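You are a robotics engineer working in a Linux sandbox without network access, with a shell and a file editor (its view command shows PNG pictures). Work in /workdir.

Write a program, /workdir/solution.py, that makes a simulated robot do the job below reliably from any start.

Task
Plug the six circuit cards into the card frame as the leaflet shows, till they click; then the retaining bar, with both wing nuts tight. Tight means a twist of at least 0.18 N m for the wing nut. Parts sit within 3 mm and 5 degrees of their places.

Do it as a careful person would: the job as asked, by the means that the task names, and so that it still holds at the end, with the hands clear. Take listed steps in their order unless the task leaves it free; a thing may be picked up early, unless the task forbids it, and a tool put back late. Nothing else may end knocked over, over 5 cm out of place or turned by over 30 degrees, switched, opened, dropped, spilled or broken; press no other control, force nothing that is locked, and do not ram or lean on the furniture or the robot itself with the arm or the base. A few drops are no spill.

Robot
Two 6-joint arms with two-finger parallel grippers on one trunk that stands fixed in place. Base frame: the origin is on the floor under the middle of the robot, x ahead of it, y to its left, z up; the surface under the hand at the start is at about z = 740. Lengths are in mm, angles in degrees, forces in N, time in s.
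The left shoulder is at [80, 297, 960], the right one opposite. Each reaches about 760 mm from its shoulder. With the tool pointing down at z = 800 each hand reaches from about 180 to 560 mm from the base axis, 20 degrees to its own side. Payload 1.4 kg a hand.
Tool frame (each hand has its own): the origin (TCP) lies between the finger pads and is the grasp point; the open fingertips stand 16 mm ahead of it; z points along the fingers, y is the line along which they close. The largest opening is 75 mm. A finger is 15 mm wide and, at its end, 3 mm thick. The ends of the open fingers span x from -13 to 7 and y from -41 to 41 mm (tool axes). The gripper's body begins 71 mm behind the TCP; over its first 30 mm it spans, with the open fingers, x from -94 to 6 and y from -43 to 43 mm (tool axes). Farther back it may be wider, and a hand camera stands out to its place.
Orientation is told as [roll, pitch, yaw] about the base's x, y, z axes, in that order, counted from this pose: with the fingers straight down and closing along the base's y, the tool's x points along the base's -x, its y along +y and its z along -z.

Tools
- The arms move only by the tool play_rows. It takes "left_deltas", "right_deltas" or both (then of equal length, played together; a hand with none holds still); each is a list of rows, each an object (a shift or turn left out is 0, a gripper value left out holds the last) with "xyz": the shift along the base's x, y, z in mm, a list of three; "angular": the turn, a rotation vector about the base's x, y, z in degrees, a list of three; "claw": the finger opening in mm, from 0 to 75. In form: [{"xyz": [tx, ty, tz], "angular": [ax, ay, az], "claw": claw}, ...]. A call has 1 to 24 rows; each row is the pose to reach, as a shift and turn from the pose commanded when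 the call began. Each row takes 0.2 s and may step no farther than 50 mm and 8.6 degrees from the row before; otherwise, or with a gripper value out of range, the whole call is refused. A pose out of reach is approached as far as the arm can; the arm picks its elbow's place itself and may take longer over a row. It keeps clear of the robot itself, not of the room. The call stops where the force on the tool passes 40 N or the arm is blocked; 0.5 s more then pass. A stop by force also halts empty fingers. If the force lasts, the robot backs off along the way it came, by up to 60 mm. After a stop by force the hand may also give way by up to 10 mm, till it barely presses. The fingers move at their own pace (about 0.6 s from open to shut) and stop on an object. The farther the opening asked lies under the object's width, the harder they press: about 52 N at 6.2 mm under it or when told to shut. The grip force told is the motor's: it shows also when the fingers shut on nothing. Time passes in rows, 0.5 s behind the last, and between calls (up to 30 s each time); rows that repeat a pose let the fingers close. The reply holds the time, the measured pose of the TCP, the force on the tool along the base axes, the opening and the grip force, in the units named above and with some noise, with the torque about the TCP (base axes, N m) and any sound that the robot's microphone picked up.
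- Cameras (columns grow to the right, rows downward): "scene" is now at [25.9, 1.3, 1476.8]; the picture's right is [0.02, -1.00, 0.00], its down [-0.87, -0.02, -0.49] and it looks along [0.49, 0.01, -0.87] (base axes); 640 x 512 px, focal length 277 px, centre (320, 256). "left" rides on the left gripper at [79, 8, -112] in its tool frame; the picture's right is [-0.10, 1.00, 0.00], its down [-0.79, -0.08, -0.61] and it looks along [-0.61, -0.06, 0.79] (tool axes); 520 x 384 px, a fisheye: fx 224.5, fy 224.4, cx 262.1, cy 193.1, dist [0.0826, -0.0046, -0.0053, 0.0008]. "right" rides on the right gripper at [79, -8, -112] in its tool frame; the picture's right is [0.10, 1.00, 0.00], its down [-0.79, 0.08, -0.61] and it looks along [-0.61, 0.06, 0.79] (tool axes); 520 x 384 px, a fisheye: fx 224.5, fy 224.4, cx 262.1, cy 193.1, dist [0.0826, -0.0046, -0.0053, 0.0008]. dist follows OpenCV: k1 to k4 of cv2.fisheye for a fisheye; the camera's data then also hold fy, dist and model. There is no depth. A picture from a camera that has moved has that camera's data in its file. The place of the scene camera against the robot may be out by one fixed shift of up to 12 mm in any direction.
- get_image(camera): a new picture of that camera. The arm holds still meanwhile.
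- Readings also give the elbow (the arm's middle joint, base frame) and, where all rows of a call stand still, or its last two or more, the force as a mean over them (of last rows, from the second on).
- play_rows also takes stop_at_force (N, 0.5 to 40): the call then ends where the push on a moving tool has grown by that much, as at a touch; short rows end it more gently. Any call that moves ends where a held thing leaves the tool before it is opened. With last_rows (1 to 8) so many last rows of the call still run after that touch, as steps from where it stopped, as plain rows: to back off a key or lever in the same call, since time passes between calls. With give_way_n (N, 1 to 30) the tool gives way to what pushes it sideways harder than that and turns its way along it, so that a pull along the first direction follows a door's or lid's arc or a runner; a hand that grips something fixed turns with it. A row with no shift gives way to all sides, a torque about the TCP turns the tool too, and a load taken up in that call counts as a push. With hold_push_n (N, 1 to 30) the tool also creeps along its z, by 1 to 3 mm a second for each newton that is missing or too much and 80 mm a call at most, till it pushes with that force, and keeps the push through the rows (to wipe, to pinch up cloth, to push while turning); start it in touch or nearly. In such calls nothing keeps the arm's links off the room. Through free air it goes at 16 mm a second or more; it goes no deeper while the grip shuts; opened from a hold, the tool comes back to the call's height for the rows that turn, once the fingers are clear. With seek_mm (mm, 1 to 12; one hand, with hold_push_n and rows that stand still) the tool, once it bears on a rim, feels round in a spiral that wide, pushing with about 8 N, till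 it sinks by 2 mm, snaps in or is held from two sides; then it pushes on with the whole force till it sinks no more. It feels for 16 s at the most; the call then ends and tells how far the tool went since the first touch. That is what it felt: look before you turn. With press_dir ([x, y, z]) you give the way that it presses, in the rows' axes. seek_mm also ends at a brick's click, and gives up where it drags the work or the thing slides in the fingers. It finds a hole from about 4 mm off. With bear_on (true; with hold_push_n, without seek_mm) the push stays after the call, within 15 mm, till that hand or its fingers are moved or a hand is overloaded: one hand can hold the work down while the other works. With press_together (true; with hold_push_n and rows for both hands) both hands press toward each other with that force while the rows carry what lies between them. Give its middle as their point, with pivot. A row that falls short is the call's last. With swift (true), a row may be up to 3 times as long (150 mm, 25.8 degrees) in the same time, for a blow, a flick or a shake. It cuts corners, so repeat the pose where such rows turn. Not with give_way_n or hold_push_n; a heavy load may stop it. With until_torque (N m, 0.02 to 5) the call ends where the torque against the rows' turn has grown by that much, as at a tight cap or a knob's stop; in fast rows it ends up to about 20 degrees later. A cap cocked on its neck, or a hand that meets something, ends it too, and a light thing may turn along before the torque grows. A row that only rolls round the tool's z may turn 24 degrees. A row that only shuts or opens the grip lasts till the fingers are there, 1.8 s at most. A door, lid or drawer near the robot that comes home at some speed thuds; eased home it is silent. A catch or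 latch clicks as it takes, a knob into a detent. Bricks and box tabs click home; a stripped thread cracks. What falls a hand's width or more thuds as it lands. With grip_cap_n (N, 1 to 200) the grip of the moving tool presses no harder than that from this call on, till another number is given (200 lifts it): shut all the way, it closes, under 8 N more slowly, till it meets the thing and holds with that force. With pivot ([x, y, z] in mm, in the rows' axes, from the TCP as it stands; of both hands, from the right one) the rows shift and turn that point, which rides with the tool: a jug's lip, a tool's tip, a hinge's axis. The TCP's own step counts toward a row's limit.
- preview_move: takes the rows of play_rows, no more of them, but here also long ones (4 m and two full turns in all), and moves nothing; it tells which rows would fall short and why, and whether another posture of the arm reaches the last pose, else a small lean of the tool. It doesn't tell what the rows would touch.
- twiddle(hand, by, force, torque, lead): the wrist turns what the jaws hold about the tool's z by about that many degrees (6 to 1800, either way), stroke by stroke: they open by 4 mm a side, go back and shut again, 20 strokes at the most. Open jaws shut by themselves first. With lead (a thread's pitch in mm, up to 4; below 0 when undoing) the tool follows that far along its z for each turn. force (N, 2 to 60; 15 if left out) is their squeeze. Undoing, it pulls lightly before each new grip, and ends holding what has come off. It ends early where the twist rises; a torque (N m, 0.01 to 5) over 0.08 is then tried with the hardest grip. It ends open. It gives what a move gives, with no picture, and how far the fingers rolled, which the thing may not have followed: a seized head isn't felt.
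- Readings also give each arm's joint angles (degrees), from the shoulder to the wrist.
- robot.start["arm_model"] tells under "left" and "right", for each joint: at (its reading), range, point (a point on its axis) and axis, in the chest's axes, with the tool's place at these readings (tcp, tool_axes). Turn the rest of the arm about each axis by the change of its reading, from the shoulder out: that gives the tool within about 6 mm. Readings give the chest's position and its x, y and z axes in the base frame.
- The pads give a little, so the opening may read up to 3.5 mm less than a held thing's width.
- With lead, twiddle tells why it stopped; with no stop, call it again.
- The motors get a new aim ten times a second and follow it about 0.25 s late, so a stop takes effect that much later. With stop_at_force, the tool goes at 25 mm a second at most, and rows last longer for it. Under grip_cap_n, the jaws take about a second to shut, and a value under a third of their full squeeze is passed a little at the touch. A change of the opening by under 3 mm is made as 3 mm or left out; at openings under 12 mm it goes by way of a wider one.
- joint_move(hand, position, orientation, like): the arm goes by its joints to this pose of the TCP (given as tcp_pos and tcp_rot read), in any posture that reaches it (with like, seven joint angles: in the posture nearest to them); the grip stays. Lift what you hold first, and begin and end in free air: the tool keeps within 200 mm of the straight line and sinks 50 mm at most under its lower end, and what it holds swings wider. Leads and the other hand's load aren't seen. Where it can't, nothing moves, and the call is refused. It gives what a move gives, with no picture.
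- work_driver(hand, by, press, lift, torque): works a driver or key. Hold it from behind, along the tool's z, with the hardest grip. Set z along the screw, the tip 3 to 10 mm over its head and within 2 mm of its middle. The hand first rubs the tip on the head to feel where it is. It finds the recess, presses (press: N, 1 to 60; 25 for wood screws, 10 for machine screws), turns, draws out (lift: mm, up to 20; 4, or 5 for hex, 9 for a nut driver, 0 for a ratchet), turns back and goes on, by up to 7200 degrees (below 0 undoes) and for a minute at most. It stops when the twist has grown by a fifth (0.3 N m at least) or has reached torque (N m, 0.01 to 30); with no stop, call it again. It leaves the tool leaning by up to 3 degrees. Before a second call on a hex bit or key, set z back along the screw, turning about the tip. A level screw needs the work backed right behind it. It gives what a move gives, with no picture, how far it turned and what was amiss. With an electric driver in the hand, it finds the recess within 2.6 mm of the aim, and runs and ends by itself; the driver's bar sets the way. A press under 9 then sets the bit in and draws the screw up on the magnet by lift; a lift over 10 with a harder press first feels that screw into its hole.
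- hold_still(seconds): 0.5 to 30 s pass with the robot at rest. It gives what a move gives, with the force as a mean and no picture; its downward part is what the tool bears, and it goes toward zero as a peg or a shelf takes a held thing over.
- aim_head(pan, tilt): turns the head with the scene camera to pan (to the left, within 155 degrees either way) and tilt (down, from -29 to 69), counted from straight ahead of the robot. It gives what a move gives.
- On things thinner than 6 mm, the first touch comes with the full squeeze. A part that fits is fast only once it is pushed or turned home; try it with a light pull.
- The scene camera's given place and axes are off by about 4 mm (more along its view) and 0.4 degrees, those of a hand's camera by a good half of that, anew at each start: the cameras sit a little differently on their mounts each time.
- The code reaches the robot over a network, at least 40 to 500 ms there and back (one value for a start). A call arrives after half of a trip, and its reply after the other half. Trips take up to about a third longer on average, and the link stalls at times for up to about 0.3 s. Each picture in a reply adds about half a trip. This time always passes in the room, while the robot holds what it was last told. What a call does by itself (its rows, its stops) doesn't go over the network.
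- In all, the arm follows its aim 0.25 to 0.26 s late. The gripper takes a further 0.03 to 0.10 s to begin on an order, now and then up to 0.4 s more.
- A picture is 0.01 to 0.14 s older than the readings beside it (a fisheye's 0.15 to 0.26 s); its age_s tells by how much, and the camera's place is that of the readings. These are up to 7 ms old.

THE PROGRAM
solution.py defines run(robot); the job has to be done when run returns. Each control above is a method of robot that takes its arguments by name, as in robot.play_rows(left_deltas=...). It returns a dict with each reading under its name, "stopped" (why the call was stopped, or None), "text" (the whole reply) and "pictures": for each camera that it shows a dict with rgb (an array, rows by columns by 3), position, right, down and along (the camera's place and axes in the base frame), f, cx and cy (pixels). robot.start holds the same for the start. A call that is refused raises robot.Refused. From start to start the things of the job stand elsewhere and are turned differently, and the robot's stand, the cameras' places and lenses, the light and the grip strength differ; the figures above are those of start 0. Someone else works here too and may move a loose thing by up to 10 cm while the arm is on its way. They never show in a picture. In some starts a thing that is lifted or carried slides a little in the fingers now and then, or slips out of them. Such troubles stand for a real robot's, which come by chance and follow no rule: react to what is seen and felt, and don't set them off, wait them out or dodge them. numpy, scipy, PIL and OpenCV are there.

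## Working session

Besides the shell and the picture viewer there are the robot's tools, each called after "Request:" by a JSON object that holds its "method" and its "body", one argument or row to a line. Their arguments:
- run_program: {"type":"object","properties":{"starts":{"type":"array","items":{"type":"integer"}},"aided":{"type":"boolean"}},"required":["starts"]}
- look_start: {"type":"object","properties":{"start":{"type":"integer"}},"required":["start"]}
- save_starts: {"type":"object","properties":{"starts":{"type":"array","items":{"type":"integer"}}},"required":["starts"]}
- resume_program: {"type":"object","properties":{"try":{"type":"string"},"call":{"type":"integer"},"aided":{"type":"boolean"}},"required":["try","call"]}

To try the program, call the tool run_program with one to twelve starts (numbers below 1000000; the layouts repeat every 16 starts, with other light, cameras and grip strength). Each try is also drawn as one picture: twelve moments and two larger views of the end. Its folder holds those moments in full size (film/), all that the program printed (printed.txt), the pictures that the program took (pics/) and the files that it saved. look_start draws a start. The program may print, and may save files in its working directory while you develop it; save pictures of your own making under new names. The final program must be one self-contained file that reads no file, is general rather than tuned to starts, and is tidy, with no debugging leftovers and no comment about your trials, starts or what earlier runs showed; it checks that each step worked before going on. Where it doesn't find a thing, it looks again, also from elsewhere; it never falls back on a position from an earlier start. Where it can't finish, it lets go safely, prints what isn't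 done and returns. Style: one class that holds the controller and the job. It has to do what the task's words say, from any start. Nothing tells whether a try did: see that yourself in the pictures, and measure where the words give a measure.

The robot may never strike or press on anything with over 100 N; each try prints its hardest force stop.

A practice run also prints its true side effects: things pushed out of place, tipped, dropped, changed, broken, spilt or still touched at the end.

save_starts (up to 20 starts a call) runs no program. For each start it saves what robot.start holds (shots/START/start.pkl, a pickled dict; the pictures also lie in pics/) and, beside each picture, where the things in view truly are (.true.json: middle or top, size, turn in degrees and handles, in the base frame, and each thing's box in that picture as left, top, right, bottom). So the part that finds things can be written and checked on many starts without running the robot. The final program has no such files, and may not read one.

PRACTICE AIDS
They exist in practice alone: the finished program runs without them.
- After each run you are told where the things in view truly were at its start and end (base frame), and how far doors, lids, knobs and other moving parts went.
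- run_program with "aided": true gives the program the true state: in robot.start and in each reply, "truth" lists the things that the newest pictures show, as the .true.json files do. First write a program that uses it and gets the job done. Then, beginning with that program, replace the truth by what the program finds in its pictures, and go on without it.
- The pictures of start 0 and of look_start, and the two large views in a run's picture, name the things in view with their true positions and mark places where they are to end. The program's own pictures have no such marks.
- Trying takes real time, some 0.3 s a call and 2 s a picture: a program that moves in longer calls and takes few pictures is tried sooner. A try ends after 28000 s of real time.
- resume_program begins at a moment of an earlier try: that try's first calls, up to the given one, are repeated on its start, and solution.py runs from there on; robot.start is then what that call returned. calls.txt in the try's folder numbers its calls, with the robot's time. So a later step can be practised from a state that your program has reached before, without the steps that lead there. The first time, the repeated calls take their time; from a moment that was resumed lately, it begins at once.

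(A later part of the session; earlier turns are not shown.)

```bash
cd /workdir && cat src/20_vision.py src/25_search.py
```

```text
# ------------------------------------------------------------------ solid models

def loft(bottom, top, colour, smooth=False):
    """The convex solid between two polygons; a smooth one shows only its outline."""
    bottom, top = np.asarray(bottom, float), np.asarray(top, float)
    middle = np.vstack([bottom, top]).mean(0)
    n = len(bottom)

    def plane(corners):
        normal = np.linalg.svd(corners - corners.mean(0))[2][2]
        normal = normal * np.sign(normal @ (corners.mean(0) - middle))
        return np.r_[normal, normal @ corners.mean(0)]

    planes = [plane(np.array([bottom[i], bottom[(i + 1) % n], top[(i + 1) % n], top[i]]))
              for i in range(n)] + [plane(bottom), plane(top)]
    edges = []
    for i in range(n):
        j = (i + 1) % n
        edges += [(bottom[i], bottom[j], i, n, False), (top[i], top[j], i, n + 1, False),
                  (bottom[j], top[j], i, j, smooth)]
    return Bag(corners=np.vstack([bottom, top]), planes=np.array(planes), edges=edges,
               colour=colour)


def prism(outline, z0, z1, colour, smooth=False):
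    return loft([(*p, z0) for p in outline], [(*p, z1) for p in outline], colour, smooth)


def box(xs, ys, zs, colour):
    return prism([(xs[i], ys[j]) for i, j in ((0, 0), (1, 0), (1, 1), (0, 1))], *zs, colour)


def ring(x, y, z, radius, sides=14, turn=0.0):
    angles = np.radians(turn + 360.0 * np.arange(sides) / sides)
    return [(x + radius * np.cos(a), y + radius * np.sin(a), z) for a in angles]


def rod(x, y, zs, radius, colour, top_radius=None):
    return loft(ring(x, y, zs[0], radius), ring(x, y, zs[1], top_radius or radius), colour, True)


def blind(solid):
    """The same solid as a mere backdrop or occluder: its own edges are not fitted."""
    return Bag(**{**vars(solid), 'edges': []})


def placed(solids, where):
    """The solids, carried to a pose."""
    result = []
    for solid in solids:
        normals = solid.planes[:, :3] @ where[:3, :3].T
        result.append(Bag(
            corners=carry(where, solid.corners), colour=solid.colour,
            planes=np.c_[normals, solid.planes[:, 3] + normals @ where[:3, 3]],
            edges=[(carry(where, a), carry(where, b), *rest) for a, b, *rest in solid.edges]))
    return result


def model_of(solids, spacing=3.0, shy=0):
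    """Solids with points strung along their edges; points within `shy` pixels of an occluder go unused."""
    points, tangents, sides, outline = [], [], [], []
    for solid in solids:
        for a, b, one, other, outline_only in solid.edges:
            count = max(1, int(round(norm(b - a) / spacing)))
            points += [a + (b - a) * (k + 0.5) / count for k in range(count)]
            tangents += [unit(b - a)] * count
            sides += [solid.planes[[one, other], :3]] * count
            outline += [outline_only] * count
    centres = np.array([(s.corners.min(0) + s.corners.max(0)) / 2 for s in solids])
    return Bag(solids=solids, points=np.array(points), tangents=np.array(tangents),
               sides=np.array(sides), outline=np.array(outline), centres=centres, shy=shy,
               own=np.array([bool(solid.edges) for solid in solids]),
               radii=np.array([norm(s.corners - c, axis=1).max()
                               for s, c in zip(solids, centres)]))


def cast(model, eye, rays):
    """Distance, solid and face normal of the first thing that each unit ray meets."""
    distance = np.full(len(rays), np.inf)
    which = np.full(len(rays), -1)
    normal = np.zeros((len(rays), 3))
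    offsets = model.centres - eye
    near = (offsets ** 2).sum(1) - np.maximum(rays @ offsets.T, 0) ** 2 < model.radii ** 2
    for index in np.flatnonzero(near.any(0)):
        planes = model.solids[index].planes
        rows = np.flatnonzero(near[:, index])
        slope = rays[rows] @ planes[:, :3].T
        slope[np.abs(slope) < 1e-9] = 1e-9
        reach = (planes[:, 3] - planes[:, :3] @ eye) / slope
        entries = np.where(slope < 0, reach, -np.inf)
        enter = entries.max(1)
        hit = ((enter < np.where(slope > 0, reach, np.inf).min(1)) & (enter > 0)
               & (enter < distance[rows]))
        distance[rows[hit]], which[rows[hit]] = enter[hit], index
        normal[rows[hit]] = planes[entries[hit].argmax(1), :3]
    return distance, which, normal


def paint(model, eye, rays):
    """The colour expected along each ray, how far it may be trusted, and the solid seen."""
    _, which, normal = cast(model, eye, rays)
    table = np.array([COLOURS[s.colour] for s in model.solids] + [COLOURS['unknown']], float)
    shade = np.where(which < 0, 1.0, 0.62 + 0.38 * np.clip(normal[:, 2], 0, 1))
    return table[which, :3] * shade[:, None], table[which, 3] * shade, which


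# ------------------------------------------------------------------ pictures

def view_of(picture):
    """A picture with its lens and its camera's pose as read."""
    axes = np.c_[picture['right'], picture['down'], picture['along']]
    image = np.asarray(picture['rgb'], np.float32)
    image = image * np.float32(230 / max(np.percentile(image.max(2), 90), 120))
    view = Bag(raw=image, image=image, focal=np.array([picture['f'], picture.get('fy', picture['f'])]),
               centre=np.array([picture['cx'], picture['cy']]) - 0.5, dist=picture.get('dist'),
               pose=pose(picture['position'], Rotation.from_matrix(axes).as_matrix()),
               free=np.zeros(image.shape[:2], np.float32))
    view.free[3:-3, 3:-3] = 1
    if view.dist is not None:
        rows, columns = np.indices(image.shape[:2])
        view.free[np.hypot(columns - view.centre[0], rows - view.centre[1]) > 252] = 0
    return view


def bend(view, angle):
    return angle * np.polyval([*view.dist[::-1], 1.0], angle ** 2)


def project(view, points):
    """Pixels of points given in the camera's frame."""
    if view.dist is None:
        return points[..., :2] / np.maximum(points[..., 2:], 1e-3) * view.focal + view.centre
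    aside = np.maximum(norm(points[..., :2], axis=-1, keepdims=True), 1e-9)
    radius = bend(view, np.minimum(np.arctan2(aside, points[..., 2:]), 1.5))
    return points[..., :2] / aside * radius * view.focal + view.centre


def rays_of(view, pixels):
    """Unit rays through pixels, in the camera's frame."""
    plane = (np.asarray(pixels, float) - view.centre) / view.focal
    if view.dist is None:
        return unit(np.concatenate([plane, np.ones_like(plane[..., :1])], -1))
    angles = np.linspace(0, 1.5, 300)
    angle = np.interp(norm(plane, axis=-1, keepdims=True), bend(view, angles), angles)
    return np.concatenate([unit(plane) * np.sin(angle), np.cos(angle)], -1)


def sample(image, pixels, mode=cv2.INTER_LINEAR):
    """Image values at an (n, m, 2) array of pixels."""
    return cv2.remap(image, np.ascontiguousarray(pixels, np.float32), None, mode)


def visible_edges(view, model, seen):
    """Edge points that show when the model has the pose `seen` in the camera's frame."""
    eye = inv(seen)[:3, 3]
    facing = np.einsum('nkd,nd->nk', model.sides, eye - model.points) > 0
    index = np.flatnonzero(np.where(model.outline, facing[:, 0] != facing[:, 1], facing.any(1)))
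    pixels = project(view, carry(seen, model.points[index]))
    index = index[sample(view.free, pixels[None])[0] > 0.99] if len(index) else index
    offsets = model.points[index] - eye
    index = index[cast(model, eye, unit(offsets))[0] > norm(offsets, axis=1) - 0.35]
    points = model.points[index]
    pixels = project(view, carry(seen, points))
    along = project(view, carry(seen, points + 0.1 * model.tangents[index])) - pixels
    scale = view.focal[0] / norm(points - eye, axis=1)
    keep = norm(along, axis=1) > 0.025 * scale
    normals = unit(np.c_[-along[:, 1], along[:, 0]])
    for aside in (-model.shy, model.shy) if model.shy else ():
        distance, which, _ = cast(model, eye, rays_of(view, pixels + aside * normals) @ seen[:3, :3])
        keep &= model.own[which] | (distance > norm(points - eye, axis=1) - 6)
    return index[keep], pixels[keep], normals[keep]


def edge_evidence(view, model, seen, span):
    """For each visible edge point, how much the picture looks like that edge along its normal."""
    index, pixels, normals = visible_edges(view, model, seen)
    if len(index) < 4:
        return None
    back = inv(seen)
    (lo, lo_doubt, _), (hi, hi_doubt, _) = (
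        paint(model, back[:3, 3], rays_of(view, pixels + s * normals) @ back[:3, :3].T)
        for s in (-0.9, 0.9))
    contrast = hi - lo
    strength = norm(contrast, axis=1)
    doubt = np.maximum(lo_doubt, hi_doubt)
    signed = strength > doubt
    offsets = np.arange(-span - 1, span + 1.01, 0.5)
    grid = pixels[:, None] + offsets[:, None] * normals[:, None]
    along = np.c_[normals[:, 1], -normals[:, 0]][:, None]
    profile = sum(sample(view.image, grid + s * along, cv2.INTER_CUBIC) for s in (-0.8, 0, 0.8)) / 3
    slope = profile[:, 2:] - profile[:, :-2]
    response = np.where(signed[:, None], np.einsum('nkc,nc->nk', slope, unit(contrast)),
                        norm(slope, axis=2))
    response = np.maximum(response, 0) * (sample(view.free, grid)[:, 1:-1] > 0.99)
    left, mid, right = response[:, :-2], response[:, 1:-1], response[:, 2:]
    peak = (mid > left) & (mid >= right)
    place = offsets[2:-2] + 0.25 * (left - right) / np.minimum(left - 2 * mid + right, -1e-6)
    score = np.where(peak, mid ** 2 / (mid ** 2 + 22.0 ** 2), 0)
    best = np.argsort(-score, axis=1)[:, :5]
    light = profile[:, 2 * span - 1:2 * span + 6].max((1, 2))
    weight = np.where(signed, np.clip(strength / 70, 0.3, 1), 0.5) * np.clip(light / 110, 0.2, 1) ** 2
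    keep = (strength > 8) | (doubt > 60)
    return Bag(index=index[keep], points=model.points[index[keep]], pixels=pixels[keep],
               normals=normals[keep], weight=weight[keep],
               place=np.take_along_axis(np.clip(place, -span, span), best, 1)[keep],
               score=np.take_along_axis(score, best, 1)[keep])


def edge_terms(view, evidence, seen, blur):
    """Jacobian, residuals and weights of the edge points for a small move in the model's frame."""
    def offset(shift):
        pixels = project(view, carry(seen, evidence.points + shift))
        return ((pixels - evidence.pixels) * evidence.normals).sum(1)

    now = offset(0.0)
    gradient = np.stack([(offset(0.05 * axis) - now) / 0.05 for axis in np.eye(3)], 1)
    jacobian = np.c_[gradient, np.radians(np.cross(evidence.points, gradient))]
    miss = evidence.place - now[:, None]
    belief = evidence.score * np.exp(-0.5 * (miss / blur) ** 2)
    total = belief.sum(1) + 1e-9
    support = total / (total + 0.15)
    return jacobian, (belief * miss).sum(1) / total, evidence.weight * support


def fit_edges(views, model, start, spread, spans=(10, 5, 3), prior=None):
    """Refine a model's pose in one or more views.

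    `views` pairs each view with the pose that leads from the frame of `start` to its
    camera. `spread` tells how far (mm, degrees, in the model's frame) the pose may lie
    from `prior`. The result's quality is the share of edge points found where they belong.
    """
    prior = start if prior is None else prior
    spread = np.asarray(spread, float)
    stiffness = np.diag(spread ** -2.0) if spread.ndim == 1 else np.linalg.inv(spread)
    found = Bag(pose=start, quality=0.0, count=0, spread=np.linalg.inv(stiffness))
    for span in spans:
        evidence = [(view, to_camera, edge_evidence(view, model, to_camera @ found.pose, span))
                    for view, to_camera in views]
        evidence = [e for e in evidence if e[2] is not None and len(e[2].index) > 3]
        if not evidence:
            return Bag(**{**vars(found), 'quality': 0.0})
        for blur in np.geomspace(0.55 * span, max(0.2 * span, 0.7), 6):
            terms = [edge_terms(view, e, to_camera @ found.pose, blur)
                     for view, to_camera, e in evidence]
            jacobian, miss, weight = (np.concatenate(part) for part in zip(*terms))
            weighted = jacobian.T * weight / max(blur, 1.0) ** 2
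            normal = weighted @ jacobian + stiffness
            pull = weighted @ miss - stiffness @ step_of(inv(prior) @ found.pose)
            found.pose = found.pose @ nudge(np.linalg.solve(normal, pull))
        found.quality = weight.sum() / sum(e.weight.sum() for _, _, e in evidence)
        found.count, found.spread = len(weight), np.linalg.inv(normal)
    return found


def plan_view(view, camera, middle, half, pitch):
    """The picture laid out on a level plane round `middle`: colours, validity and plane points."""
    ticks = np.arange(-round(half / pitch), round(half / pitch) + 1) * pitch
    points = np.stack(np.broadcast_arrays(ticks[:, None], ticks[None, :], 0.0), -1) + middle
    pixels = project(view, carry(inv(camera), points))
    coarse = pitch * view.focal[0] / norm(camera[:3, 3] - middle)
    image = cv2.GaussianBlur(view.image, (0, 0), max(0.45 * coarse, 0.3))
    return sample(image, pixels), (sample(view.free, pixels) > 0.99).astype(np.float32), points


def opponent(colours):
    """Brightness and two stressed colour differences, which shading alters little."""
    r, g, b = np.moveaxis(np.log(colours + 12.0), -1, 0)
    return np.stack([(r + g + b) / 3, 2.5 * (r - g), 1.5 * (g - b)], -1).astype(np.float32)


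def match(view, camera, model, guess, height, size, reach, turns, pitch):
    """Correlate the model's looks with the picture over level shifts and turns about the vertical.

    `size` is the template's radius on the plane `height` above the guess. Returns
    (score, pose) for each turn, best first.
    """
    middle = guess[:3, 3] + (0, 0, height)
    image, valid, points = plan_view(view, camera, middle, size + reach, pitch)
    image = opponent(image) * valid[..., None]
    rim = round((size + reach) / pitch) - round(size / pitch)
    inner = points[rim:len(points) - rim, rim:len(points) - rim]
    results = []

    def slide(big, small):
        return cv2.matchTemplate(big, np.ascontiguousarray(small, np.float32), cv2.TM_CCORR)

    for turn in turns:
        trial = pose(guess[:3, 3], rot_z(turn) @ guess[:3, :3])
        eye = carry(inv(trial), camera[:3, 3])
        colour, doubt, which = paint(model, eye, unit(carry(inv(trial), inner.reshape(-1, 3)) - eye))
        mask = ((which >= 0) * np.minimum(1, (45 / doubt) ** 2)).reshape(inner.shape[:2])
        looks = opponent(cv2.GaussianBlur(colour.reshape(inner.shape), (0, 0), 0.6))
        count = np.maximum(slide(valid, mask), 1e-3)
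        cross, image_power = slide(image, looks * mask[..., None]), slide((image ** 2).sum(2), mask)
        looks_power = slide(valid, (looks ** 2).sum(2) * mask)
        for c in range(3):
            image_sum = slide(np.ascontiguousarray(image[..., c]), mask)
            looks_sum = slide(valid, looks[..., c] * mask)
            cross -= image_sum * looks_sum / count
            image_power -= image_sum ** 2 / count
            looks_power -= looks_sum ** 2 / count
        share = count / max(mask.sum(), 1e-3)
        score = cross / np.sqrt(np.maximum(image_power * looks_power, 1e-3 * count ** 2))
        score *= np.clip(share / 0.7, 0, 1) ** 0.5
        i, j = np.unravel_index(score.argmax(), score.shape)
        results.append((float(score[i, j]), pose(((i - rim) * pitch, (j - rim) * pitch, 0)) @ trial))
    return sorted(results, key=lambda result: -result[0])


def colours_at(view, model, seen, points):
    """The colours of those points of a model that show in the picture."""
    points = np.asarray(points, float)
    eye = inv(seen)[:3, 3]
    pixels = project(view, carry(seen, points))[None]
    shows = ((cast(model, eye, unit(points - eye))[0] > norm(points - eye, axis=1) - 0.6)
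             & (sample(view.free, pixels)[0] > 0.99))
    return sample(view.image, pixels)[0][shows]


def edge_maps(image, free):
    """How much each pixel looks like a short edge, for eight directions of the edge's normal."""
    down, across = np.gradient(np.log(cv2.GaussianBlur(image, (0, 0), 0.8) + 15), axis=(0, 1))
    maps, straight = [], 0
    for angle in np.arange(24) * np.pi / 24:
        c, s = np.cos(angle), np.sin(angle)
        slope = norm(c * across + s * down, axis=2) - 0.7 * norm(c * down - s * across, axis=2)
        slope = np.maximum(slope, 0).astype(np.float32)
        maps.append(slope ** 2 / (slope ** 2 + 0.06 ** 2))
        end = np.round((-13 * s, 13 * c)).astype(int)
        line = cv2.line(np.zeros((27, 27), np.uint8), 13 - end, 13 + end, 1)
        straight = np.maximum(straight, cv2.morphologyEx(maps[-1], cv2.MORPH_OPEN, line))
    return np.maximum(np.array(maps[::3]) - 0.8 * cv2.dilate(straight, np.ones((2, 2))), 0) * free


def directions(normals):
    return np.round(np.arctan2(normals[:, 1], normals[:, 0]) * 8 / np.pi).astype(int) % 8


def silhouette(view, model, seen):
    """Pixels and normals of the edges that part a model from what lies behind it."""
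    _, pixels, normals = visible_edges(view, model, seen)
    inside = [cast(model, inv(seen)[:3, 3], rays_of(view, pixels + side * normals) @ seen[:3, :3])[1] >= 0
              for side in (-0.8, 0.8)]
    return pixels[inside[0] != inside[1]], normals[inside[0] != inside[1]]


def likely_places(view, camera, model, rests, middle, half):
    """Places on a level plane where a small thing's outline shows, as (score, point), best first."""
    colours, valid, points = plan_view(view, camera, middle, half, 1.0)
    maps = [cv2.GaussianBlur(m, (0, 0), 0.8) for m in edge_maps(colours, cv2.erode(valid, np.ones((5, 5))))]
    above = Bag(focal=np.array([1e3, 1e3]), centre=np.array([24.0, 24.0]), dist=None,
                free=np.ones((49, 49), np.float32))
    from_above = pose((0, 0, 1e3), np.array([[0, 1, 0], [1, 0, 0], [0, 0, -1]]))
    score = 0
    for rest in rests:
        pixels, normals = silhouette(above, model, from_above @ rest)
        kernels = np.zeros((8, 49, 49), np.float32)
        np.add.at(kernels, (directions(normals), *np.round(pixels.T[::-1]).astype(int)), 1 / len(pixels))
        score = np.maximum(score, sum(cv2.filter2D(m, -1, k) for m, k in zip(maps, kernels)))
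    peaks = (score == cv2.dilate(score, np.ones((31, 31)))) & (score > 0.05)
    return sorted(zip(score[peaks].tolist(), points[peaks]), key=lambda place: -place[0])


def outline_scores(view, maps, model, camera, where, shifts):
    """How well the picture shows a model's outline, for each of some small shifts of it."""
    pixels, normals = silhouette(view, model, inv(camera) @ where)
    middle = carry(where, model.points.mean(0))
    moves = project(view, carry(inv(camera), middle + shifts)) - project(view, carry(inv(camera), middle))
    columns, rows = np.round(pixels + moves[:, None]).astype(int).T
    found = maps[directions(normals)[:, None], rows.clip(0, maps.shape[1] - 1), columns.clip(0, maps.shape[2] - 1)]
    return found.sum(0) / (len(pixels) + 12)


def best_rest(views, model, rests, spot):
    """Which of some resting poses near a spot the pictures show: its score and its fit."""
    maps = [edge_maps(view.image, view.free) for view, _ in views]
    shifts = np.array(list(product(range(-14, 15), range(-14, 15), [0])), float)
    trials = []
    for rest in rests:
        scores = [outline_scores(view, m, model, camera, shifted(rest, spot), shifts).reshape(29, 29)
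                  for (view, camera), m in zip(views, maps)]
        total = np.mean([score + cv2.dilate(score, np.ones((3, 3))) for score in scores], 0) / 2
        trials.append((total.max(), shifted(rest, spot + shifts[total.argmax()])))
    fits = []
    for score, where in sorted(trials, key=lambda trial: -trial[0])[:6]:
        spread = spread_about(inv(where) @ pose(carry(where, model.points.mean(0))), [5, 5, 1, 4, 4, 10])
        fits.append((score, fit_edges([(view, inv(camera)) for view, camera in views], model, where,
                                      spread, (3, 3, 2))))
    return max(fits, key=lambda fit: 2 * fit[0] + fit[1].quality)
```

```bash
cd /workdir && cat src/30_models.py src/35_room.py
```

```text
# ------------------------------------------------------------------ the things

def finger_solids(hand, opening):
    """Both fingers in the tool's frame."""
    solids = []
    for side in (-1, 1):
        short = (side == 1) == (hand == 'left')
        sections = [(15.1, 5.9, -4.5, 0.0, 2.8), (-14.1, 7.6, -29.3, 0.4, 6.7),
                    (-50.9, 7.4, -52.5, 1.6, 22.3) if short else (-56.8, 7.9, -62.0, 0.8, 24.2),
                    (-68.0, 7.9, -70.0, 1.6, 23.5)]
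        rings = [[(x, side * (opening / 2 + y), z)
                  for x, y in ((near, inner), (near, outer), (far, outer), (far, inner))]
                 for z, near, far, inner, outer in sections]
        solids += [loft(a, b, 'finger') for a, b in zip(rings, rings[1:])]
    return solids


def hide(view, solids, seen, margin=3):
    """Mark what the solids cover in the picture as not to be used."""
    covered = np.zeros(view.free.shape, np.uint8)
    for solid in solids:
        steps = np.linspace(0, 1, 6)[:, None]
        points = np.vstack([a + (b - a) * steps for a, b, *_ in solid.edges])
        outline = cv2.convexHull(np.round(project(view, carry(seen, points))).astype(np.int32))
        cv2.fillConvexPoly(covered, outline, 1)
    view.free[cv2.dilate(covered, np.ones((2 * margin + 1,) * 2, np.uint8)) > 0] = 0


def gripper_body(opening):
    reach = max(opening / 2 + 27, 47)
    return [box((-90, 12), (-reach, reach), (-80, -66), 'finger'),
            box((-90, 8), (-47, 47), (-105, -75), 'finger'),
            box((-80, -5), (-36, 36), (-190, -100), 'finger')]


def frame_solids():
    """The card frame: x runs from slot 1 to slot 6, the red panel faces -y."""
    def level(xs, ys, z):
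        return [(xs[i], ys[j], z) for i, j in ((0, 0), (1, 0), (1, 1), (0, 1))]

    solids = [blind(box((-150, 150), (-85, 85), (-1, 0), 'mat')),
              box((-127.2, 127.2), (-60.6, 60.5), (4, 27.6), 'plate'),
              box((-126.5, 126.5), (-61.4, -60.6), (4.5, 27), 'panel'),
              box((-107.8, 107.8), (-55.9, 55.9), (27.6, 30.7), 'board')]
    for x in SLOTS:
        solids += [box((x - 5, x + 5), (-34, 34), (30.7, 38.7), 'socket'),
                   box((x - 1.44, x + 1.44), (-34.2, 16.6), (38.6, 38.72), 'hole')]
        for s in (-1, 1):
            ys = (34 * s, 43 * s)
            solids += [box((x - 4.87, x + 4.87), ys, (30.7, 69.9), 'guide'),
                       loft(level((x - 4.6, x + 4.6), (39.5 * s, 43 * s), 69.9),
                            level((x - 4.6, x + 4.6), (42.8 * s, 43 * s), 73.2), 'guide')]
            solids += [loft(level((x + 1.2 * t, x + 4.87 * t), ys, 69.9),
                            level((x + 4 * t, x + 4.87 * t), ys, GUIDE_TOP), 'guide') for t in (-1, 1)]
    for x in STUDS:
        solids += [loft(ring(x, 0, 27.6, 6, 6), ring(x, 0, POST_TOP, 6, 6), 'steel'),
                   rod(x, 0, (POST_TOP, STUD_TOP - 2), 2.4, 'steel'),
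                   rod(x, 0, (STUD_TOP - 2, STUD_TOP), 2.4, 'steel', 1.4)]
    return solids


def card_solids(colour):
    """A card: its parts face +x, its contact tab lies toward -y."""
    return [box((-0.8, 0.8), (-38, 38), (CARD_TAB, CARD_SHOULDER), 'card'),
            box((-0.8, 0.8), (-31.7, 15.9), (0, CARD_TAB), 'card'),
            box((-5.8, 5.9), (-25.8, 25.8), (CARD_SHOULDER, CARD_TOP), colour)]


CARD_SLOUCH = pose((-0.2, 0, 0), rot_y(2.0))   # how a card leans in its holder


def studded(colours):
    """The share of a card's face that its blue parts take up; a middling one if little shows."""
    if len(colours) < 60:
        return 0.05
    blueness = np.log((np.array(colours)[:, 2] + 8) / (np.array(colours)[:, 0] + 8))
    return np.mean(blueness > np.percentile(blueness, 25) + 0.6)


def board_solids(mat_ends):
    return [blind(box((-110, mat_ends), (-170, 185), (-1, 0), 'mat')),
            box((-85, 85), (-155, 155), (0, BOARD_TOP), 'wood')]


def card_board_solids():
    return board_solids(110) + [
        box((x + 1.5 * s, x + 9 * s), (y - 33, y + 33), (BOARD_TOP, 25.7), 'strip')
        for x, y in HOLDERS for s in (-1, 1)]


def clamp_board_solids():
    return (board_solids(-10) + [blind(box((50, 130), (-170, 185), (-1, 0), 'table'))]
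            + [box((-65, -5.2), (y - 4.8, y + 4.8), (BOARD_TOP, 22), 'strip') for y in (-90, 90)]
            + [rod(40, y, (BOARD_TOP, 18.3), 1.8, 'strip') for y in (-80, 20)])


def bar_solids():
    half = [(128, 7), (126, 9), (-126, 9), (-128, 7)]
    return ([prism(half + [(x, -y) for x, y in half[::-1]], 0, BAR_THICKNESS, 'steel')]
            + [rod(x, 0, (BAR_THICKNESS - 0.1, BAR_THICKNESS + 0.02), 2.95, 'hole') for x in STUDS])


def nut_solids():
    """A wing nut: z runs along its thread, x along its wings."""
    wing = ((6, 1.6), (15.9, 6.9), (15.5, 17.4), (11.9, 19), (8.7, 18.2), (5.4, 9.6))
    return ([rod(0, 0, (0, 9.3), 6.4, 'steel'), rod(0, 0, (-0.02, 9.32), 2.85, 'hole')]
            + [loft(*([(s * x, y, z) for x, z in wing] for y in (-2, 2)), 'steel') for s in (-1, 1)])


def resting(solids, rotation):
    """The pose in which a turned thing rests on the level plane z = 0, centred over the origin."""
    corners = np.vstack([solid.corners for solid in solids])
    middle = rotation @ (corners.min(0) + corners.max(0)) / 2
    return pose((-middle[0], -middle[1], -(corners @ rotation[2]).min()), rotation)


def nut_rests():
    """The ways in which a nut may lie or stand on the table or a board, or lean on its edge."""
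    solids = nut_solids()
    ways = [(tilt, 0, height) for tilt in (90, 115, 0) for height in (0, BOARD_TOP)]
    return [raised(resting(solids, rot_z(yaw) @ rot_x(tilt) @ rot_z(roll)), height)
            for tilt, roll, height in ways + [(74, -22, 0), (74, 22, 0), (66, 0, 0)]
            for yaw in range(0, 360 if tilt else 180, 15)]


def tilt_of(a):
    return np.degrees(np.arccos(np.clip(a[2, 2], -1, 1)))


def squared(held, axis):
    """A part's pose in the tool's frame once the jaws have centred it and lined up one of its axes."""
    across = held[:3, axis] * np.sign(held[1, axis])
    held = turned(held, np.degrees(np.cross(across, (0, 1, 0))), (0, 0, 10))
    return shifted(held, (0, -held[1, 3], 0))


def lean_for(grip, tilt):
    """The lean of the tool at which a nut held by `grip` comes nearest to a tilt: (miss, lean)."""
    held = squared(inv(grip), 0)
    return min((abs(tilt_of(aim((0, 0, 0), 0, lean) @ held) - tilt), lean) for lean in range(-35, 46, 5))


def purchase(held):
    """The share of a nut's worse-held wing tip that lies between the finger pads."""
    tips = [[(15.7 * s, y, z) for y in (-1.5, 1.5) for z in range(8, 17, 2)] for s in (-1, 1)]
    x, _, z = np.moveaxis(carry(held, tips), -1, 0)
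    depth = FINGERTIP + 0.5 - z
    return ((depth > 0) & (x < 5.9) & (x > -4.5 - 0.85 * depth)).mean(1).min()


def pinch(point, yaw, lean, depth):
    """A grip on a point, in its thing's frame, with the fingertips reaching `depth` below it."""
    along = FINGERTIP - (depth - 5.2 * abs(np.sin(np.radians(lean)))) / np.cos(np.radians(lean))
    return aim(point, yaw, lean) @ pose((-0.3, 0, -along))


# ------------------------------------------------------------------ room to move

def block(where, xs, ys, zs):
    """An obstacle: the way into its own frame, and its half sizes."""
    low, high = np.sort([xs, ys, zs]).T
    return inv(where @ pose((low + high) / 2)), (high - low) / 2


def blocks_of(solids, where):
    return [block(where, *np.c_[s.corners.min(0) - (1, 1, 0), s.corners.max(0) + (1, 1, 0)])
            for s in solids if s.edges and s.colour != 'hole']


def skin(solids, spacing):
    """Points along the edges of solids."""
    return np.vstack([np.linspace(a, b, int(norm(b - a) / spacing) + 2)[:-1]
                      for solid in solids for a, b, *_ in solid.edges])


@lru_cache(maxsize=32)
def gripper_skin(hand, opening):
    reach = max(opening / 2 + 24, 43)
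    body = [box((-94, 6), (-reach, reach), (-101, -71), 'finger'),
            box((-80, -8), (-20, 20), (-230, -71), 'finger'),
            box((-62, -26), (-36, 36), (-230, -71), 'finger'),
            box((-70, -18), (-30, 30), (-72, -71), 'finger'),
            box((-10, 75), (-12, 12), (-150, -125), 'finger')]
    camera = placed([box((-16, 16), (-17, 17), (-28, 3), 'finger')],
                    pose((79, 8 * SIDE[hand], -112), rot_y(-37.7)))
    return np.vstack([skin(finger_solids(hand, opening), 5) + (0, 0, 0.9), skin(body + camera, 12)])


def distance(points, where, blocks):
    """The least distance to any obstacle from points that are carried to a pose."""
    into = np.array([b[0] for b in blocks]) @ where
    halves = np.array([b[1] for b in blocks])
    near = norm(np.maximum(np.abs(into[:, :3, 3]) - halves, 0), axis=1) < norm(points, axis=1).max() + 30
    if not near.any():
        return 30.0
    beyond = np.abs(into[near, :3, :3] @ points.T + into[near, :3, 3:]) - halves[near, :, None]
    deepest = beyond.max(1).min()
    return deepest if deepest < 0 else np.sqrt((np.maximum(beyond, 0) ** 2).sum(1).min())


WRIST_SKIN = skin([box((-35, 98), (-34, 34), (-34, top), 'finger') for top in (34, 100)]
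                  + [box((-35, 98), (-12, 12), (-36, 12), 'finger')], 14)


def clearance(hand, points, tool, blocks):
    """The least distance to any obstacle from the wrist and from points that ride with the tool."""
    base, *bends = arm_joints(hand, tool)[:4]
    wrist = pose(carry(tool, WRIST), rot_z(-SIDE[hand] * base) @ rot_y(sum(bends) - 180))
    return min(distance(points, tool, blocks), distance(WRIST_SKIN, wrist, blocks) - 4)



def awkwardness(hand, tool, rise, opening, blocks):
    """A cost for working at a pose and above it, by the room in the joints and round the gripper's body."""
    room = play = min(room_left(hand, tool), room_left(hand, raised(tool, rise)))
    if room > 0:
        points = gripper_skin(hand, opening)
        room = min(room, clearance(hand, points[points[:, 2] < -20], tool, blocks) - 2)
    return max(14 - room, 0) / 2 + 2 * max(5 - play, 0) if room > 0 else IMPOSSIBLE
```

```bash
cd /workdir && cat src/50_core.py src/55_move.py
```

```text
class CardFrameJob:
    """The controller of both arms, what it knows of the bench, and the job itself."""

    def __init__(self, robot):
        self.robot = robot
        self.random = np.random.default_rng(0)
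        self.state, self.doubt = np.zeros(57), np.eye(57) * 1e4
        self.arms = {hand: Bag(lead=np.zeros(6), trim=np.zeros(6), adrift=False) for hand in SIDE}
        self.note(robot.start)
        spread = np.r_[[1.5] * 6, 0.4 * JOINT_SAG + 0.01, JOINT_PLAY, [0.4] * 3, [0.25] * 3]
        for hand, arm in self.arms.items():
            self.state[STATE[hand][6:12]] = JOINT_SAG
            self.doubt[STATE[hand], STATE[hand]] = spread ** 2
            arm.command, arm.looked_at = arm.read, arm.joints
            arm.mount = self.camera_mount(hand, view_of(robot.start['pictures'][hand]))
            arm.goal = self.tool(hand)
        self.bodies = {'frame': frame_solids(), 'card board': card_board_solids(),
                       'clamp board': clamp_board_solids()}
        self.parts = {colour: Bag(solids=card_solids('unknown'), on='card board', plain=False,
                                  pose=flat(x, y, BOARD_TOP), spacing=2.0, least_quality=0.45,
                                  good_quality=0.72, at_rest=[0.7, 1.5, 0.2, 0.2, 1, 0.5], axis=1, width=51.6,
                                  opening=CARD_OPENING, leeway=(1.5, 1.2), settle=0, squeeze=200)
                      for colour, (x, y) in zip(LEAFLET, HOLDERS)}
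        self.parts['bar'] = Bag(solids=bar_solids(), on='clamp board', plain=False,
                                pose=flat(-35, 0, 22, 90), spacing=1.5, least_quality=0.45,
                                good_quality=0.62, at_rest=[2, 2, 0.2, 0.2, 0.1, 1], axis=1, width=18.0,
                                opening=BAR_OPENING, leeway=(1.8, 1.2), settle=0, squeeze=200)
        self.walls, self.busy, self.setbacks = [], None, 0
        self.limit = 3600

    # -------------------------------------------------------------- readings

    def call(self, name, **arguments):
        reply = getattr(self.robot, name)(**arguments)
        self.note(reply)
        return reply

    def note(self, reply):
        for hand, arm in self.arms.items():
            if hand + '_tcp_pos' in reply:
                turn = Rotation.from_euler('xyz', reply[hand + '_tcp_rot'], degrees=True)
                arm.read = pose(reply[hand + '_tcp_pos'], turn.as_matrix() @ DOWN)
                arm.joints = arm_joints(hand, arm.read)
                arm.opening, arm.torque = reply[hand + '_gripper_width'], reply[hand + '_torque']

    def camera_mount(self, hand, view):
        """Where a hand's camera truly sits, told by the fingers in its picture."""
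        arm = self.arms[hand]
        backdrop = blind(box((-400, 300), (-400, 400), (150, 151), 'mat'))
        fingers = model_of([backdrop] + finger_solids(hand, arm.opening), 1.5)
        view.free[245:] = 0
        given = inv(arm.read) @ view.pose
        found = fit_edges([(view, inv(given))], fingers, np.eye(4), [2.3] * 3 + [0.25] * 3)
        return inv(found.pose) @ given

    def play_kept(self, hand, joints):
        """How much of the play seen at the last look still holds at these joint angles."""
        return np.exp(-((joints - self.arms[hand].looked_at) / 12) ** 2)

    def bias(self, hand, joints):
        """True joint angles less those that the motors read."""
        offset, sag, play, _ = self.state[STATE[hand]].reshape(4, 6)
        return (offset + sag * weight_torques(hand, joints) + play * self.play_kept(hand, joints)
                - JOINT_BACKLASH * self.arms[hand].lead)

    def tool(self, hand):
        """The best guess at where the tool truly is."""
        joints = self.arms[hand].joints
        return arm_pose(hand, joints + self.bias(hand, joints))

    def mount(self, hand):
        return nudge(self.state[STATE[hand][18:]]) @ self.arms[hand].mount

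    def where(self, name):
        """The pose of a hand, a large thing or a part, in the base frame."""
        if name in SIDE:
            return self.tool(name)
        if name in LANDMARKS:
            x, y, yaw = self.state[STATE[name]]
            return flat(x, y, TABLE, yaw)
        if name == 'table':
            return pose((0, 0, TABLE))
        return self.where(self.parts[name].on) @ self.parts[name].pose

    def attach(self, name, support, where=None):
        """From now on the part rides with `support`."""
        where = self.where(name) if where is None else where
        self.parts[name].on, self.parts[name].pose = support, inv(self.where(support)) @ where

    def riders(self, support):
        return {name: part for name, part in self.parts.items() if part.on == support}

    def load_of(self, support, but=None):
        """The solids of the parts that ride with `support`, in its frame."""
        return [solid for name, part in self.riders(support).items() if name != but
                for solid in placed(part.solids, part.pose)]

    # -------------------------------------------------------------- seeing

    def unsettle(self, name, mm, degrees):
        """Allow that a large thing has moved by about this much."""
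        self.doubt[STATE[name], STATE[name]] += np.square([mm, mm, degrees])

    def relocate(self, name, where):
        index = STATE[name]
        self.state[index] = *where[:2, 3], yaw_of(where)
        self.doubt[index, :] = self.doubt[:, index] = 0
        self.unsettle(name, 8, 3)

    def model(self, name):
        """A large thing with what it bears; shiny loose parts serve as occluders only."""
        solids = list(self.bodies[name])
        for part in self.riders(name).values():
            solids += [s if part.plain else blind(s) for s in placed(part.solids, part.pose)]
        return model_of(solids)

    def look(self, hand):
        """Take a picture with a hand's camera and learn from the large things in it."""
        arm = self.arms[hand]
        view = view_of(self.call('get_image', camera=hand)['pictures'][hand])
        view.hand, view.sighted = hand, set()
        self.screen(view)

        play, kept = STATE[hand][12:18], self.play_kept(hand, arm.joints)
        self.state[play] *= kept
        self.doubt[play, :] *= kept[:, None]
        self.doubt[:, play] *= kept
        self.doubt[play, play] += JOINT_PLAY ** 2 * (1.5 - kept ** 2)
        arm.looked_at = arm.joints
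        for name in sorted(LANDMARKS, key=lambda n: norm(self.where(n)[:2, 3] - arm.read[:2, 3])):
            self.unsettle(name, 0.2, 0.05)
            self.sight(view, name)
        return view

    def screen(self, view):
        """Mask the gripper's body; `view.beyond` also masks the fingers and what they hold."""
        hand = view.hand
        opening, seen = self.arms[hand].opening, inv(self.mount(hand))
        hide(view, gripper_body(opening), seen)
        view.beyond = Bag(**{**vars(view), 'free': view.free.copy()})
        hide(view.beyond, finger_solids(hand, opening), seen, 2)
        hide(view.beyond, self.load_of(hand), seen, 4)

    def camera(self, view):
        return self.tool(view.hand) @ self.mount(view.hand)

    def expected(self, view, name):
        """How a large thing should appear, and how that changes with the filter's state."""
        hand, joints = view.hand, self.arms[view.hand].joints
        where, tool = self.where(name), self.tool(hand)

        def into_thing(origin, axes):
            to_thing = where[:3, :3].T
            lever = np.radians(np.cross(axes.T, where[:3, 3] - origin)).T
            return np.block([[to_thing @ axes, to_thing @ lever], [np.zeros((3, 3)), to_thing @ axes]])

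        by_joint = -into_thing(tool[:3, 3], np.eye(3)) @ arm_jacobian(hand, joints)
        jacobian = np.zeros((6, len(self.state)))
        jacobian[:, STATE[hand]] = np.hstack([by_joint, by_joint * weight_torques(hand, joints),
                                              by_joint, -into_thing(tool[:3, 3], tool[:3, :3])])
        jacobian[:, STATE[name]] = into_thing(where[:3, 3], np.eye(3))[:, [0, 1, 5]]
        return inv(self.camera(view)) @ where, jacobian

    def sight(self, view, name):
        """Fit a large thing near where it is expected and correct the filter by it."""
        seen, jacobian = self.expected(view, name)
        if norm(seen[:3, 3]) > 520:
            return False
        model = self.model(name)
        spread = jacobian @ self.doubt @ jacobian.T
        loose = 4 * spread + np.diag([1.0] * 3 + [0.1] * 3)
        if np.trace(spread[:3, :3]) > 40:
            seen_at = self.scan(view, name, model, 30, (-4, -2, 0, 2, 4))
            found = fit_edges([(view.beyond, np.eye(4))], model, seen_at, loose, prior=seen)
        else:
            found = fit_edges([(view.beyond, np.eye(4))], model, seen, loose, (8, 4, 3))
        miss = step_of(inv(seen) @ found.pose)
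        noise = 5 * found.spread + np.diag([0.01] * 3 + [0.001] * 3)
        self.trace('sight', name, found, miss, miss @ np.linalg.solve(spread + noise, miss))
        if found.count < 120 or found.quality < 0.55:
            return False
        if miss @ np.linalg.solve(spread + noise, miss) > 40:
            self.unsettle(name, 4, 1.5)
            spread = jacobian @ self.doubt @ jacobian.T
            if miss @ np.linalg.solve(spread + noise, miss) > 90:
                return False
        gain = self.doubt @ jacobian.T @ np.linalg.inv(spread + noise)
        self.state += gain @ miss
        self.doubt -= gain @ jacobian @ self.doubt
        self.doubt = (self.doubt + self.doubt.T) / 2
        view.sighted.add(name)
        return True

    def scan(self, view, name, model, reach, turns):
        """The best match for a large thing within `reach` of its place, in the camera's frame."""
        camera = self.camera(view)
        best = match(view.beyond, camera, model, self.where(name), 25, 160, reach, turns, 3.0)[0]
        return inv(camera) @ best[1]

    def whim(self):
        """A random extra cost after setbacks, so that another way gets its turn."""
        return self.random.uniform(0, 1.5 * self.setbacks)

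    def trace(self, *things):
        pass

    def refit(self, view, name, spread, spans=(8, 4, 3), nudges=()):
        """Fit a part in a picture, from its believed pose and from nudged ones.

        The pose found is in the frame of what bears the part.
        """
        part, where = self.parts[name], self.where(name)
        around = placed(finger_solids(view.hand, self.arms[view.hand].opening + 1),
                        inv(where) @ self.tool(view.hand))
        for other in (*LANDMARKS, view.hand):
            if norm(self.where(other)[:2, 3] - where[:2, 3]) < 260:
                around += placed(self.bodies.get(other, []) + self.load_of(other, but=name),
                                 inv(where) @ self.where(other))
        around = [blind(solid) for solid in around]
        views = [(view, inv(self.camera(view)) @ self.where(part.on))]
        found = max((fit_edges(views, model_of(part.solids + placed(around, inv(step)), part.spacing, shy=4),
                               part.pose @ step, spread, spans, part.pose)
                     for step in (np.eye(4), *nudges)), key=lambda fit: fit.quality)
        self.trace('refit', name, found, step_of(inv(part.pose) @ found.pose))
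        return found

    # -------------------------------------------------------------- moving

    def play(self, hand, aims, **options):
        """Send joint aims as rows; returns the last reply."""
        arm = self.arms[hand]
        poses = [arm.command]
        for joints in aims:
            start, goal = poses[-1], arm_pose(hand, np.clip(joints, JOINT_LOW - 1, JOINT_HIGH + 1))
            count = int(max(np.divide(gap(start, goal), (48, 8.2)))) + 1
            poses += [between(start, goal, (k + 1) / count) for k in range(count)]
        heard = ''
        for first in range(1, len(poses), 24):
            batch, origin = poses[first:first + 24], arm.command
            rows = [{'xyz': (p[:3, 3] - origin[:3, 3]).tolist(),
                     'angular': vec_of(p[:3, :3] @ origin[:3, :3].T).tolist()} for p in batch]
            reply = self.call('play_rows', **{hand + '_deltas': rows}, **options)
            heard += reply['text']
            arm.command = batch[-1]
            if reply['stopped'] or 'short by' in reply['text']:
                self.trace('cut')
                self.halted(hand)
                break
        for name, part in self.riders(hand).items():
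            if arm.opening < part.width - 4.5:
                raise LookupError(f'the {name} has slipped')
        return Bag(stopped=reply['stopped'], clicked='snap' in heard or 'click' in heard, text=heard)

    def halted(self, hand):
        arm = self.arms[hand]
        arm.command, arm.goal, arm.adrift = arm.read, self.tool(hand), True

    def follow(self, hand, path, forces=None, **options):
        """Take the tool through true joint angles, leading each joint by its friction."""
        arm = self.arms[hand]
        if arm.adrift:
            self.anchor(hand)
        last, aims = arm_joints(hand, arm.goal), []
        for k, joints in enumerate(path):
            arm.lead = np.clip(arm.lead + (joints - last) / 0.25, -1, 1)
            arm.target = joints - self.bias(hand, joints - self.state[STATE[hand][:6]])
            extra = 0 if forces is None else yielding(hand, joints, forces[k])
            aims.append(arm.target + JOINT_FRICTION * arm.lead - JOINT_DROOP + arm.trim + extra)
            last = joints
        arm.goal = arm_pose(hand, last)
        return self.play(hand, aims + aims[-1:], **options)

    def line(self, hand, start, goal, step):
        """Joint angles along a straight line, slowing toward its end."""
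        count = int(1.3 * max(np.divide(gap(start, goal), (step, min(step, 6))))) + 2
        shares = np.sin(np.pi / 2 * np.arange(1, count + 1) / count)
        return [arm_joints(hand, between(start, goal, share)) for share in shares]

    def glide(self, hand, goal, step=6.0, **options):
        return self.follow(hand, self.line(hand, self.arms[hand].goal, goal, step), **options)

    def press(self, hand, force, start=(0, 0, 0), rows=4):
        """Stay in place and let the push go from `start` to `force`."""
        joints = arm_joints(hand, self.arms[hand].goal)
        return self.follow(hand, [joints] * rows, np.linspace(start, force, rows + 1)[1:])

    def retrim(self, hand):
        """After a move through free air: allow next time for what the joints fell short."""
        arm = self.arms[hand]
        if not arm.adrift:
            arm.trim = np.clip(arm.trim + 0.35 * (arm.target - arm.joints), -3, 3)

    def grip(self, hand, opening, squeeze=200):
        if self.call('play_rows', **{hand + '_deltas': [{'claw': float(opening)}]}, grip_cap_n=squeeze)['stopped']:
            self.halted(hand)
        return self.arms[hand].opening

    def obstacles(self, but=()):
        frame = self.where('frame')
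        blocks = [block(pose(), (-500, 1500), (-1500, 1500), (0, TABLE)),
                  block(frame, (-128, 128), (-62, 61), (0, 31)),
                  block(frame, (-95, 95), (-34, 34), (0, SOCKET_TOP))] + self.walls
        blocks += [block(frame, (-95, 95), (34 * s, 43 * s), (0, GUIDE_TOP)) for s in (-1, 1)]
        for x in STUDS:
            blocks += [block(frame, (x - 6, x + 6), (-6, 6), (0, POST_TOP)),
                       block(frame, (x - 3, x + 3), (-3, 3), (0, STUD_TOP))]
        for name in LANDMARKS[1:]:
            blocks += blocks_of(self.bodies[name], self.where(name))
        for name, part in self.parts.items():
            if part.on not in SIDE and name not in but:
                blocks += blocks_of(part.solids, self.where(name))
        return blocks

    def outline(self, hand):
        """Points on the gripper and on what it holds."""
        load = self.load_of(hand)
        points = gripper_skin(hand, self.arms[hand].opening)
        return np.vstack([points, skin(load, 6)]) if load else points

    def route(self, hand, start, goal):
        """Joint angles from one pose to another that keep as clear of everything as may be."""
        points, blocks = self.outline(hand), self.obstacles()
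        ends = [(end, clearance(hand, points, end, blocks) - 1) for end in (start, goal)]

        def stopover(end, rise, drift):
            for share in np.linspace(1, 0, 11):
                trial = shifted(end, (*drift, share * rise))
                if room_left(hand, trial) > 2:
                    return arm_joints(hand, trial)
            return arm_joints(hand, end)

        def rate(stops, enough):
            path, worst = [], 0.0
            for joints, far in zip(stops, stops[1:]):
                while norm(far - joints) > 1e-6 and worst > enough:
                    here = arm_pose(hand, joints)
                    room = clearance(hand, points, here, blocks)
                    wanted = min([22] + [free + 0.3 * gap(here, end)[0] for end, free in ends])
                    worst = min(worst, room - wanted)
                    speed = gap(here, arm_pose(hand, joints + 0.01 * unit(far - joints)))
                    step = np.clip(0.8 * room, 7, 36)
                    stride = 0.01 / max(np.divide(speed, (step, min(0.4 * step, 7.5))))
                    joints = joints + min(stride, 9, norm(far - joints)) * unit(far - joints)
                    path.append(joints)
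            return worst, path

        first, last = arm_joints(hand, start), arm_joints(hand, goal)
        best = rate([first, last], -np.inf)
        for attempt in range(150):
            if best[0] > -0.5 - attempt / 12:
                break
            drifts = self.random.normal(0, np.clip(attempt - 3, 0, 40), (2, 2))
            rises = [30 * (attempt + 1)] * 2 if attempt < 4 else self.random.uniform(15, 170, 2)
            stops = [stopover(*choice) for choice in zip((start, goal), rises, drifts)]
            if attempt > 4 and attempt % 2:
                stops.insert(1, np.mean(stops, 0) - (0, *self.random.uniform(0, 25, 2), 0, 0, 0))
            best = max(best, rate([first, *stops, last], best[0]), key=lambda way: way[0])
        self.trace('route', best[0], attempt, len(best[1]))
        if best[0] < -17:
            raise RuntimeError(f'the {hand} arm finds no clear way')
        return best[1]

    def travel(self, hand, goal):
        """Go round all obstacles to a pose in free air."""
        arm = self.arms[hand]
        if room_left(hand, goal) < -1:
            raise RuntimeError('a place that the job needs is out of reach')
        if self.busy != hand:
            self.park()
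        self.busy = hand
        for _ in range(3):
            arm.goal = self.tool(hand)
            path = [arm_joints(hand, arm.goal)] + self.route(hand, arm.goal, goal)
            ease = [path[-1] + share * (path[max(len(path) - 2, 0)] - path[-1]) for share in (0.4, 0.1, 0)]
            self.follow(hand, path[1:-1] + ease)
            if not arm.adrift:
                return self.retrim(hand)
        raise RuntimeError(f'the {hand} arm is held up on its way')

    def anchor(self, hand):
        """After a stop the robot's aim is unknown: give it a known one."""
        arm = self.arms[hand]
        here = raised(arm.read, 3)
        angles = Rotation.from_matrix(here[:3, :3] @ DOWN).as_euler('xyz', degrees=True)
        try:
            self.call('joint_move', hand=hand, position=here[:3, 3].tolist(),
                      orientation=angles.tolist(), like=np.insert(arm.joints, 2, 0).tolist())
            arm.command = here
        except self.robot.Refused:
            pass
        arm.adrift, arm.trim = False, np.zeros(6)

    def park(self):
        if self.busy:
            self.travel(self.busy, parking(self.busy))
        self.busy = None

    def run_in(self, hand, goal, work, height):
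        """A pose above the goal from which every joint has some way to go."""
        joints, pivot = arm_joints(hand, goal), carry(goal, work)
        axes = rot_z(bearing_of(hand, pivot))
        starts = [raised(turned(goal, axes @ turn, pivot), height)
                  for turn in product((-3, 3), (-4, -2, 0, 2, 4), (-3, 3))]
        return max(starts, key=lambda start: min(
            room_left(hand, start), (np.abs(arm_joints(hand, start) - joints) / JOINT_FRICTION).min()))

    def home_in(self, hand, wanted, look, work, within, height=12.0, tries=3):
        """Repeat one and the same approach till the camera shows the tool where it is wanted.

        `work` holds the points (tool frame) that matter, `within` the level and the upright
        miss that they may have. Returns whether they got there.
        """
        def there():
            miss = carry(self.tool(hand), work) - carry(wanted(), work)
            self.trace('miss', miss, self.arms[hand].target - self.arms[hand].joints)
            return norm(miss[:, :2], axis=1).max() < within[0] and np.abs(miss[:, 2]).max() < within[1]

        offset = inv(wanted()) @ self.run_in(hand, wanted(), np.mean(work, 0), height + 6)
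        for _, repeat in product(range(tries), range(4)):
            goal = wanted()
            above = raised(goal, 0.6 * height)
            self.follow(hand, self.line(hand, self.arms[hand].goal, goal @ offset, 14)
                        + self.line(hand, goal @ offset, above, 6)[:-1] + self.line(hand, above, goal, 3))
            if self.arms[hand].adrift or gap(self.tool(hand), goal)[0] > 11:
                self.glide(hand, raised(self.tool(hand), 25))
                raise RuntimeError(f'something is in the way of the {hand} hand')
            self.retrim(hand)
            if repeat == 3 or there():
                look()
                if there():
                    return True
        return False
```

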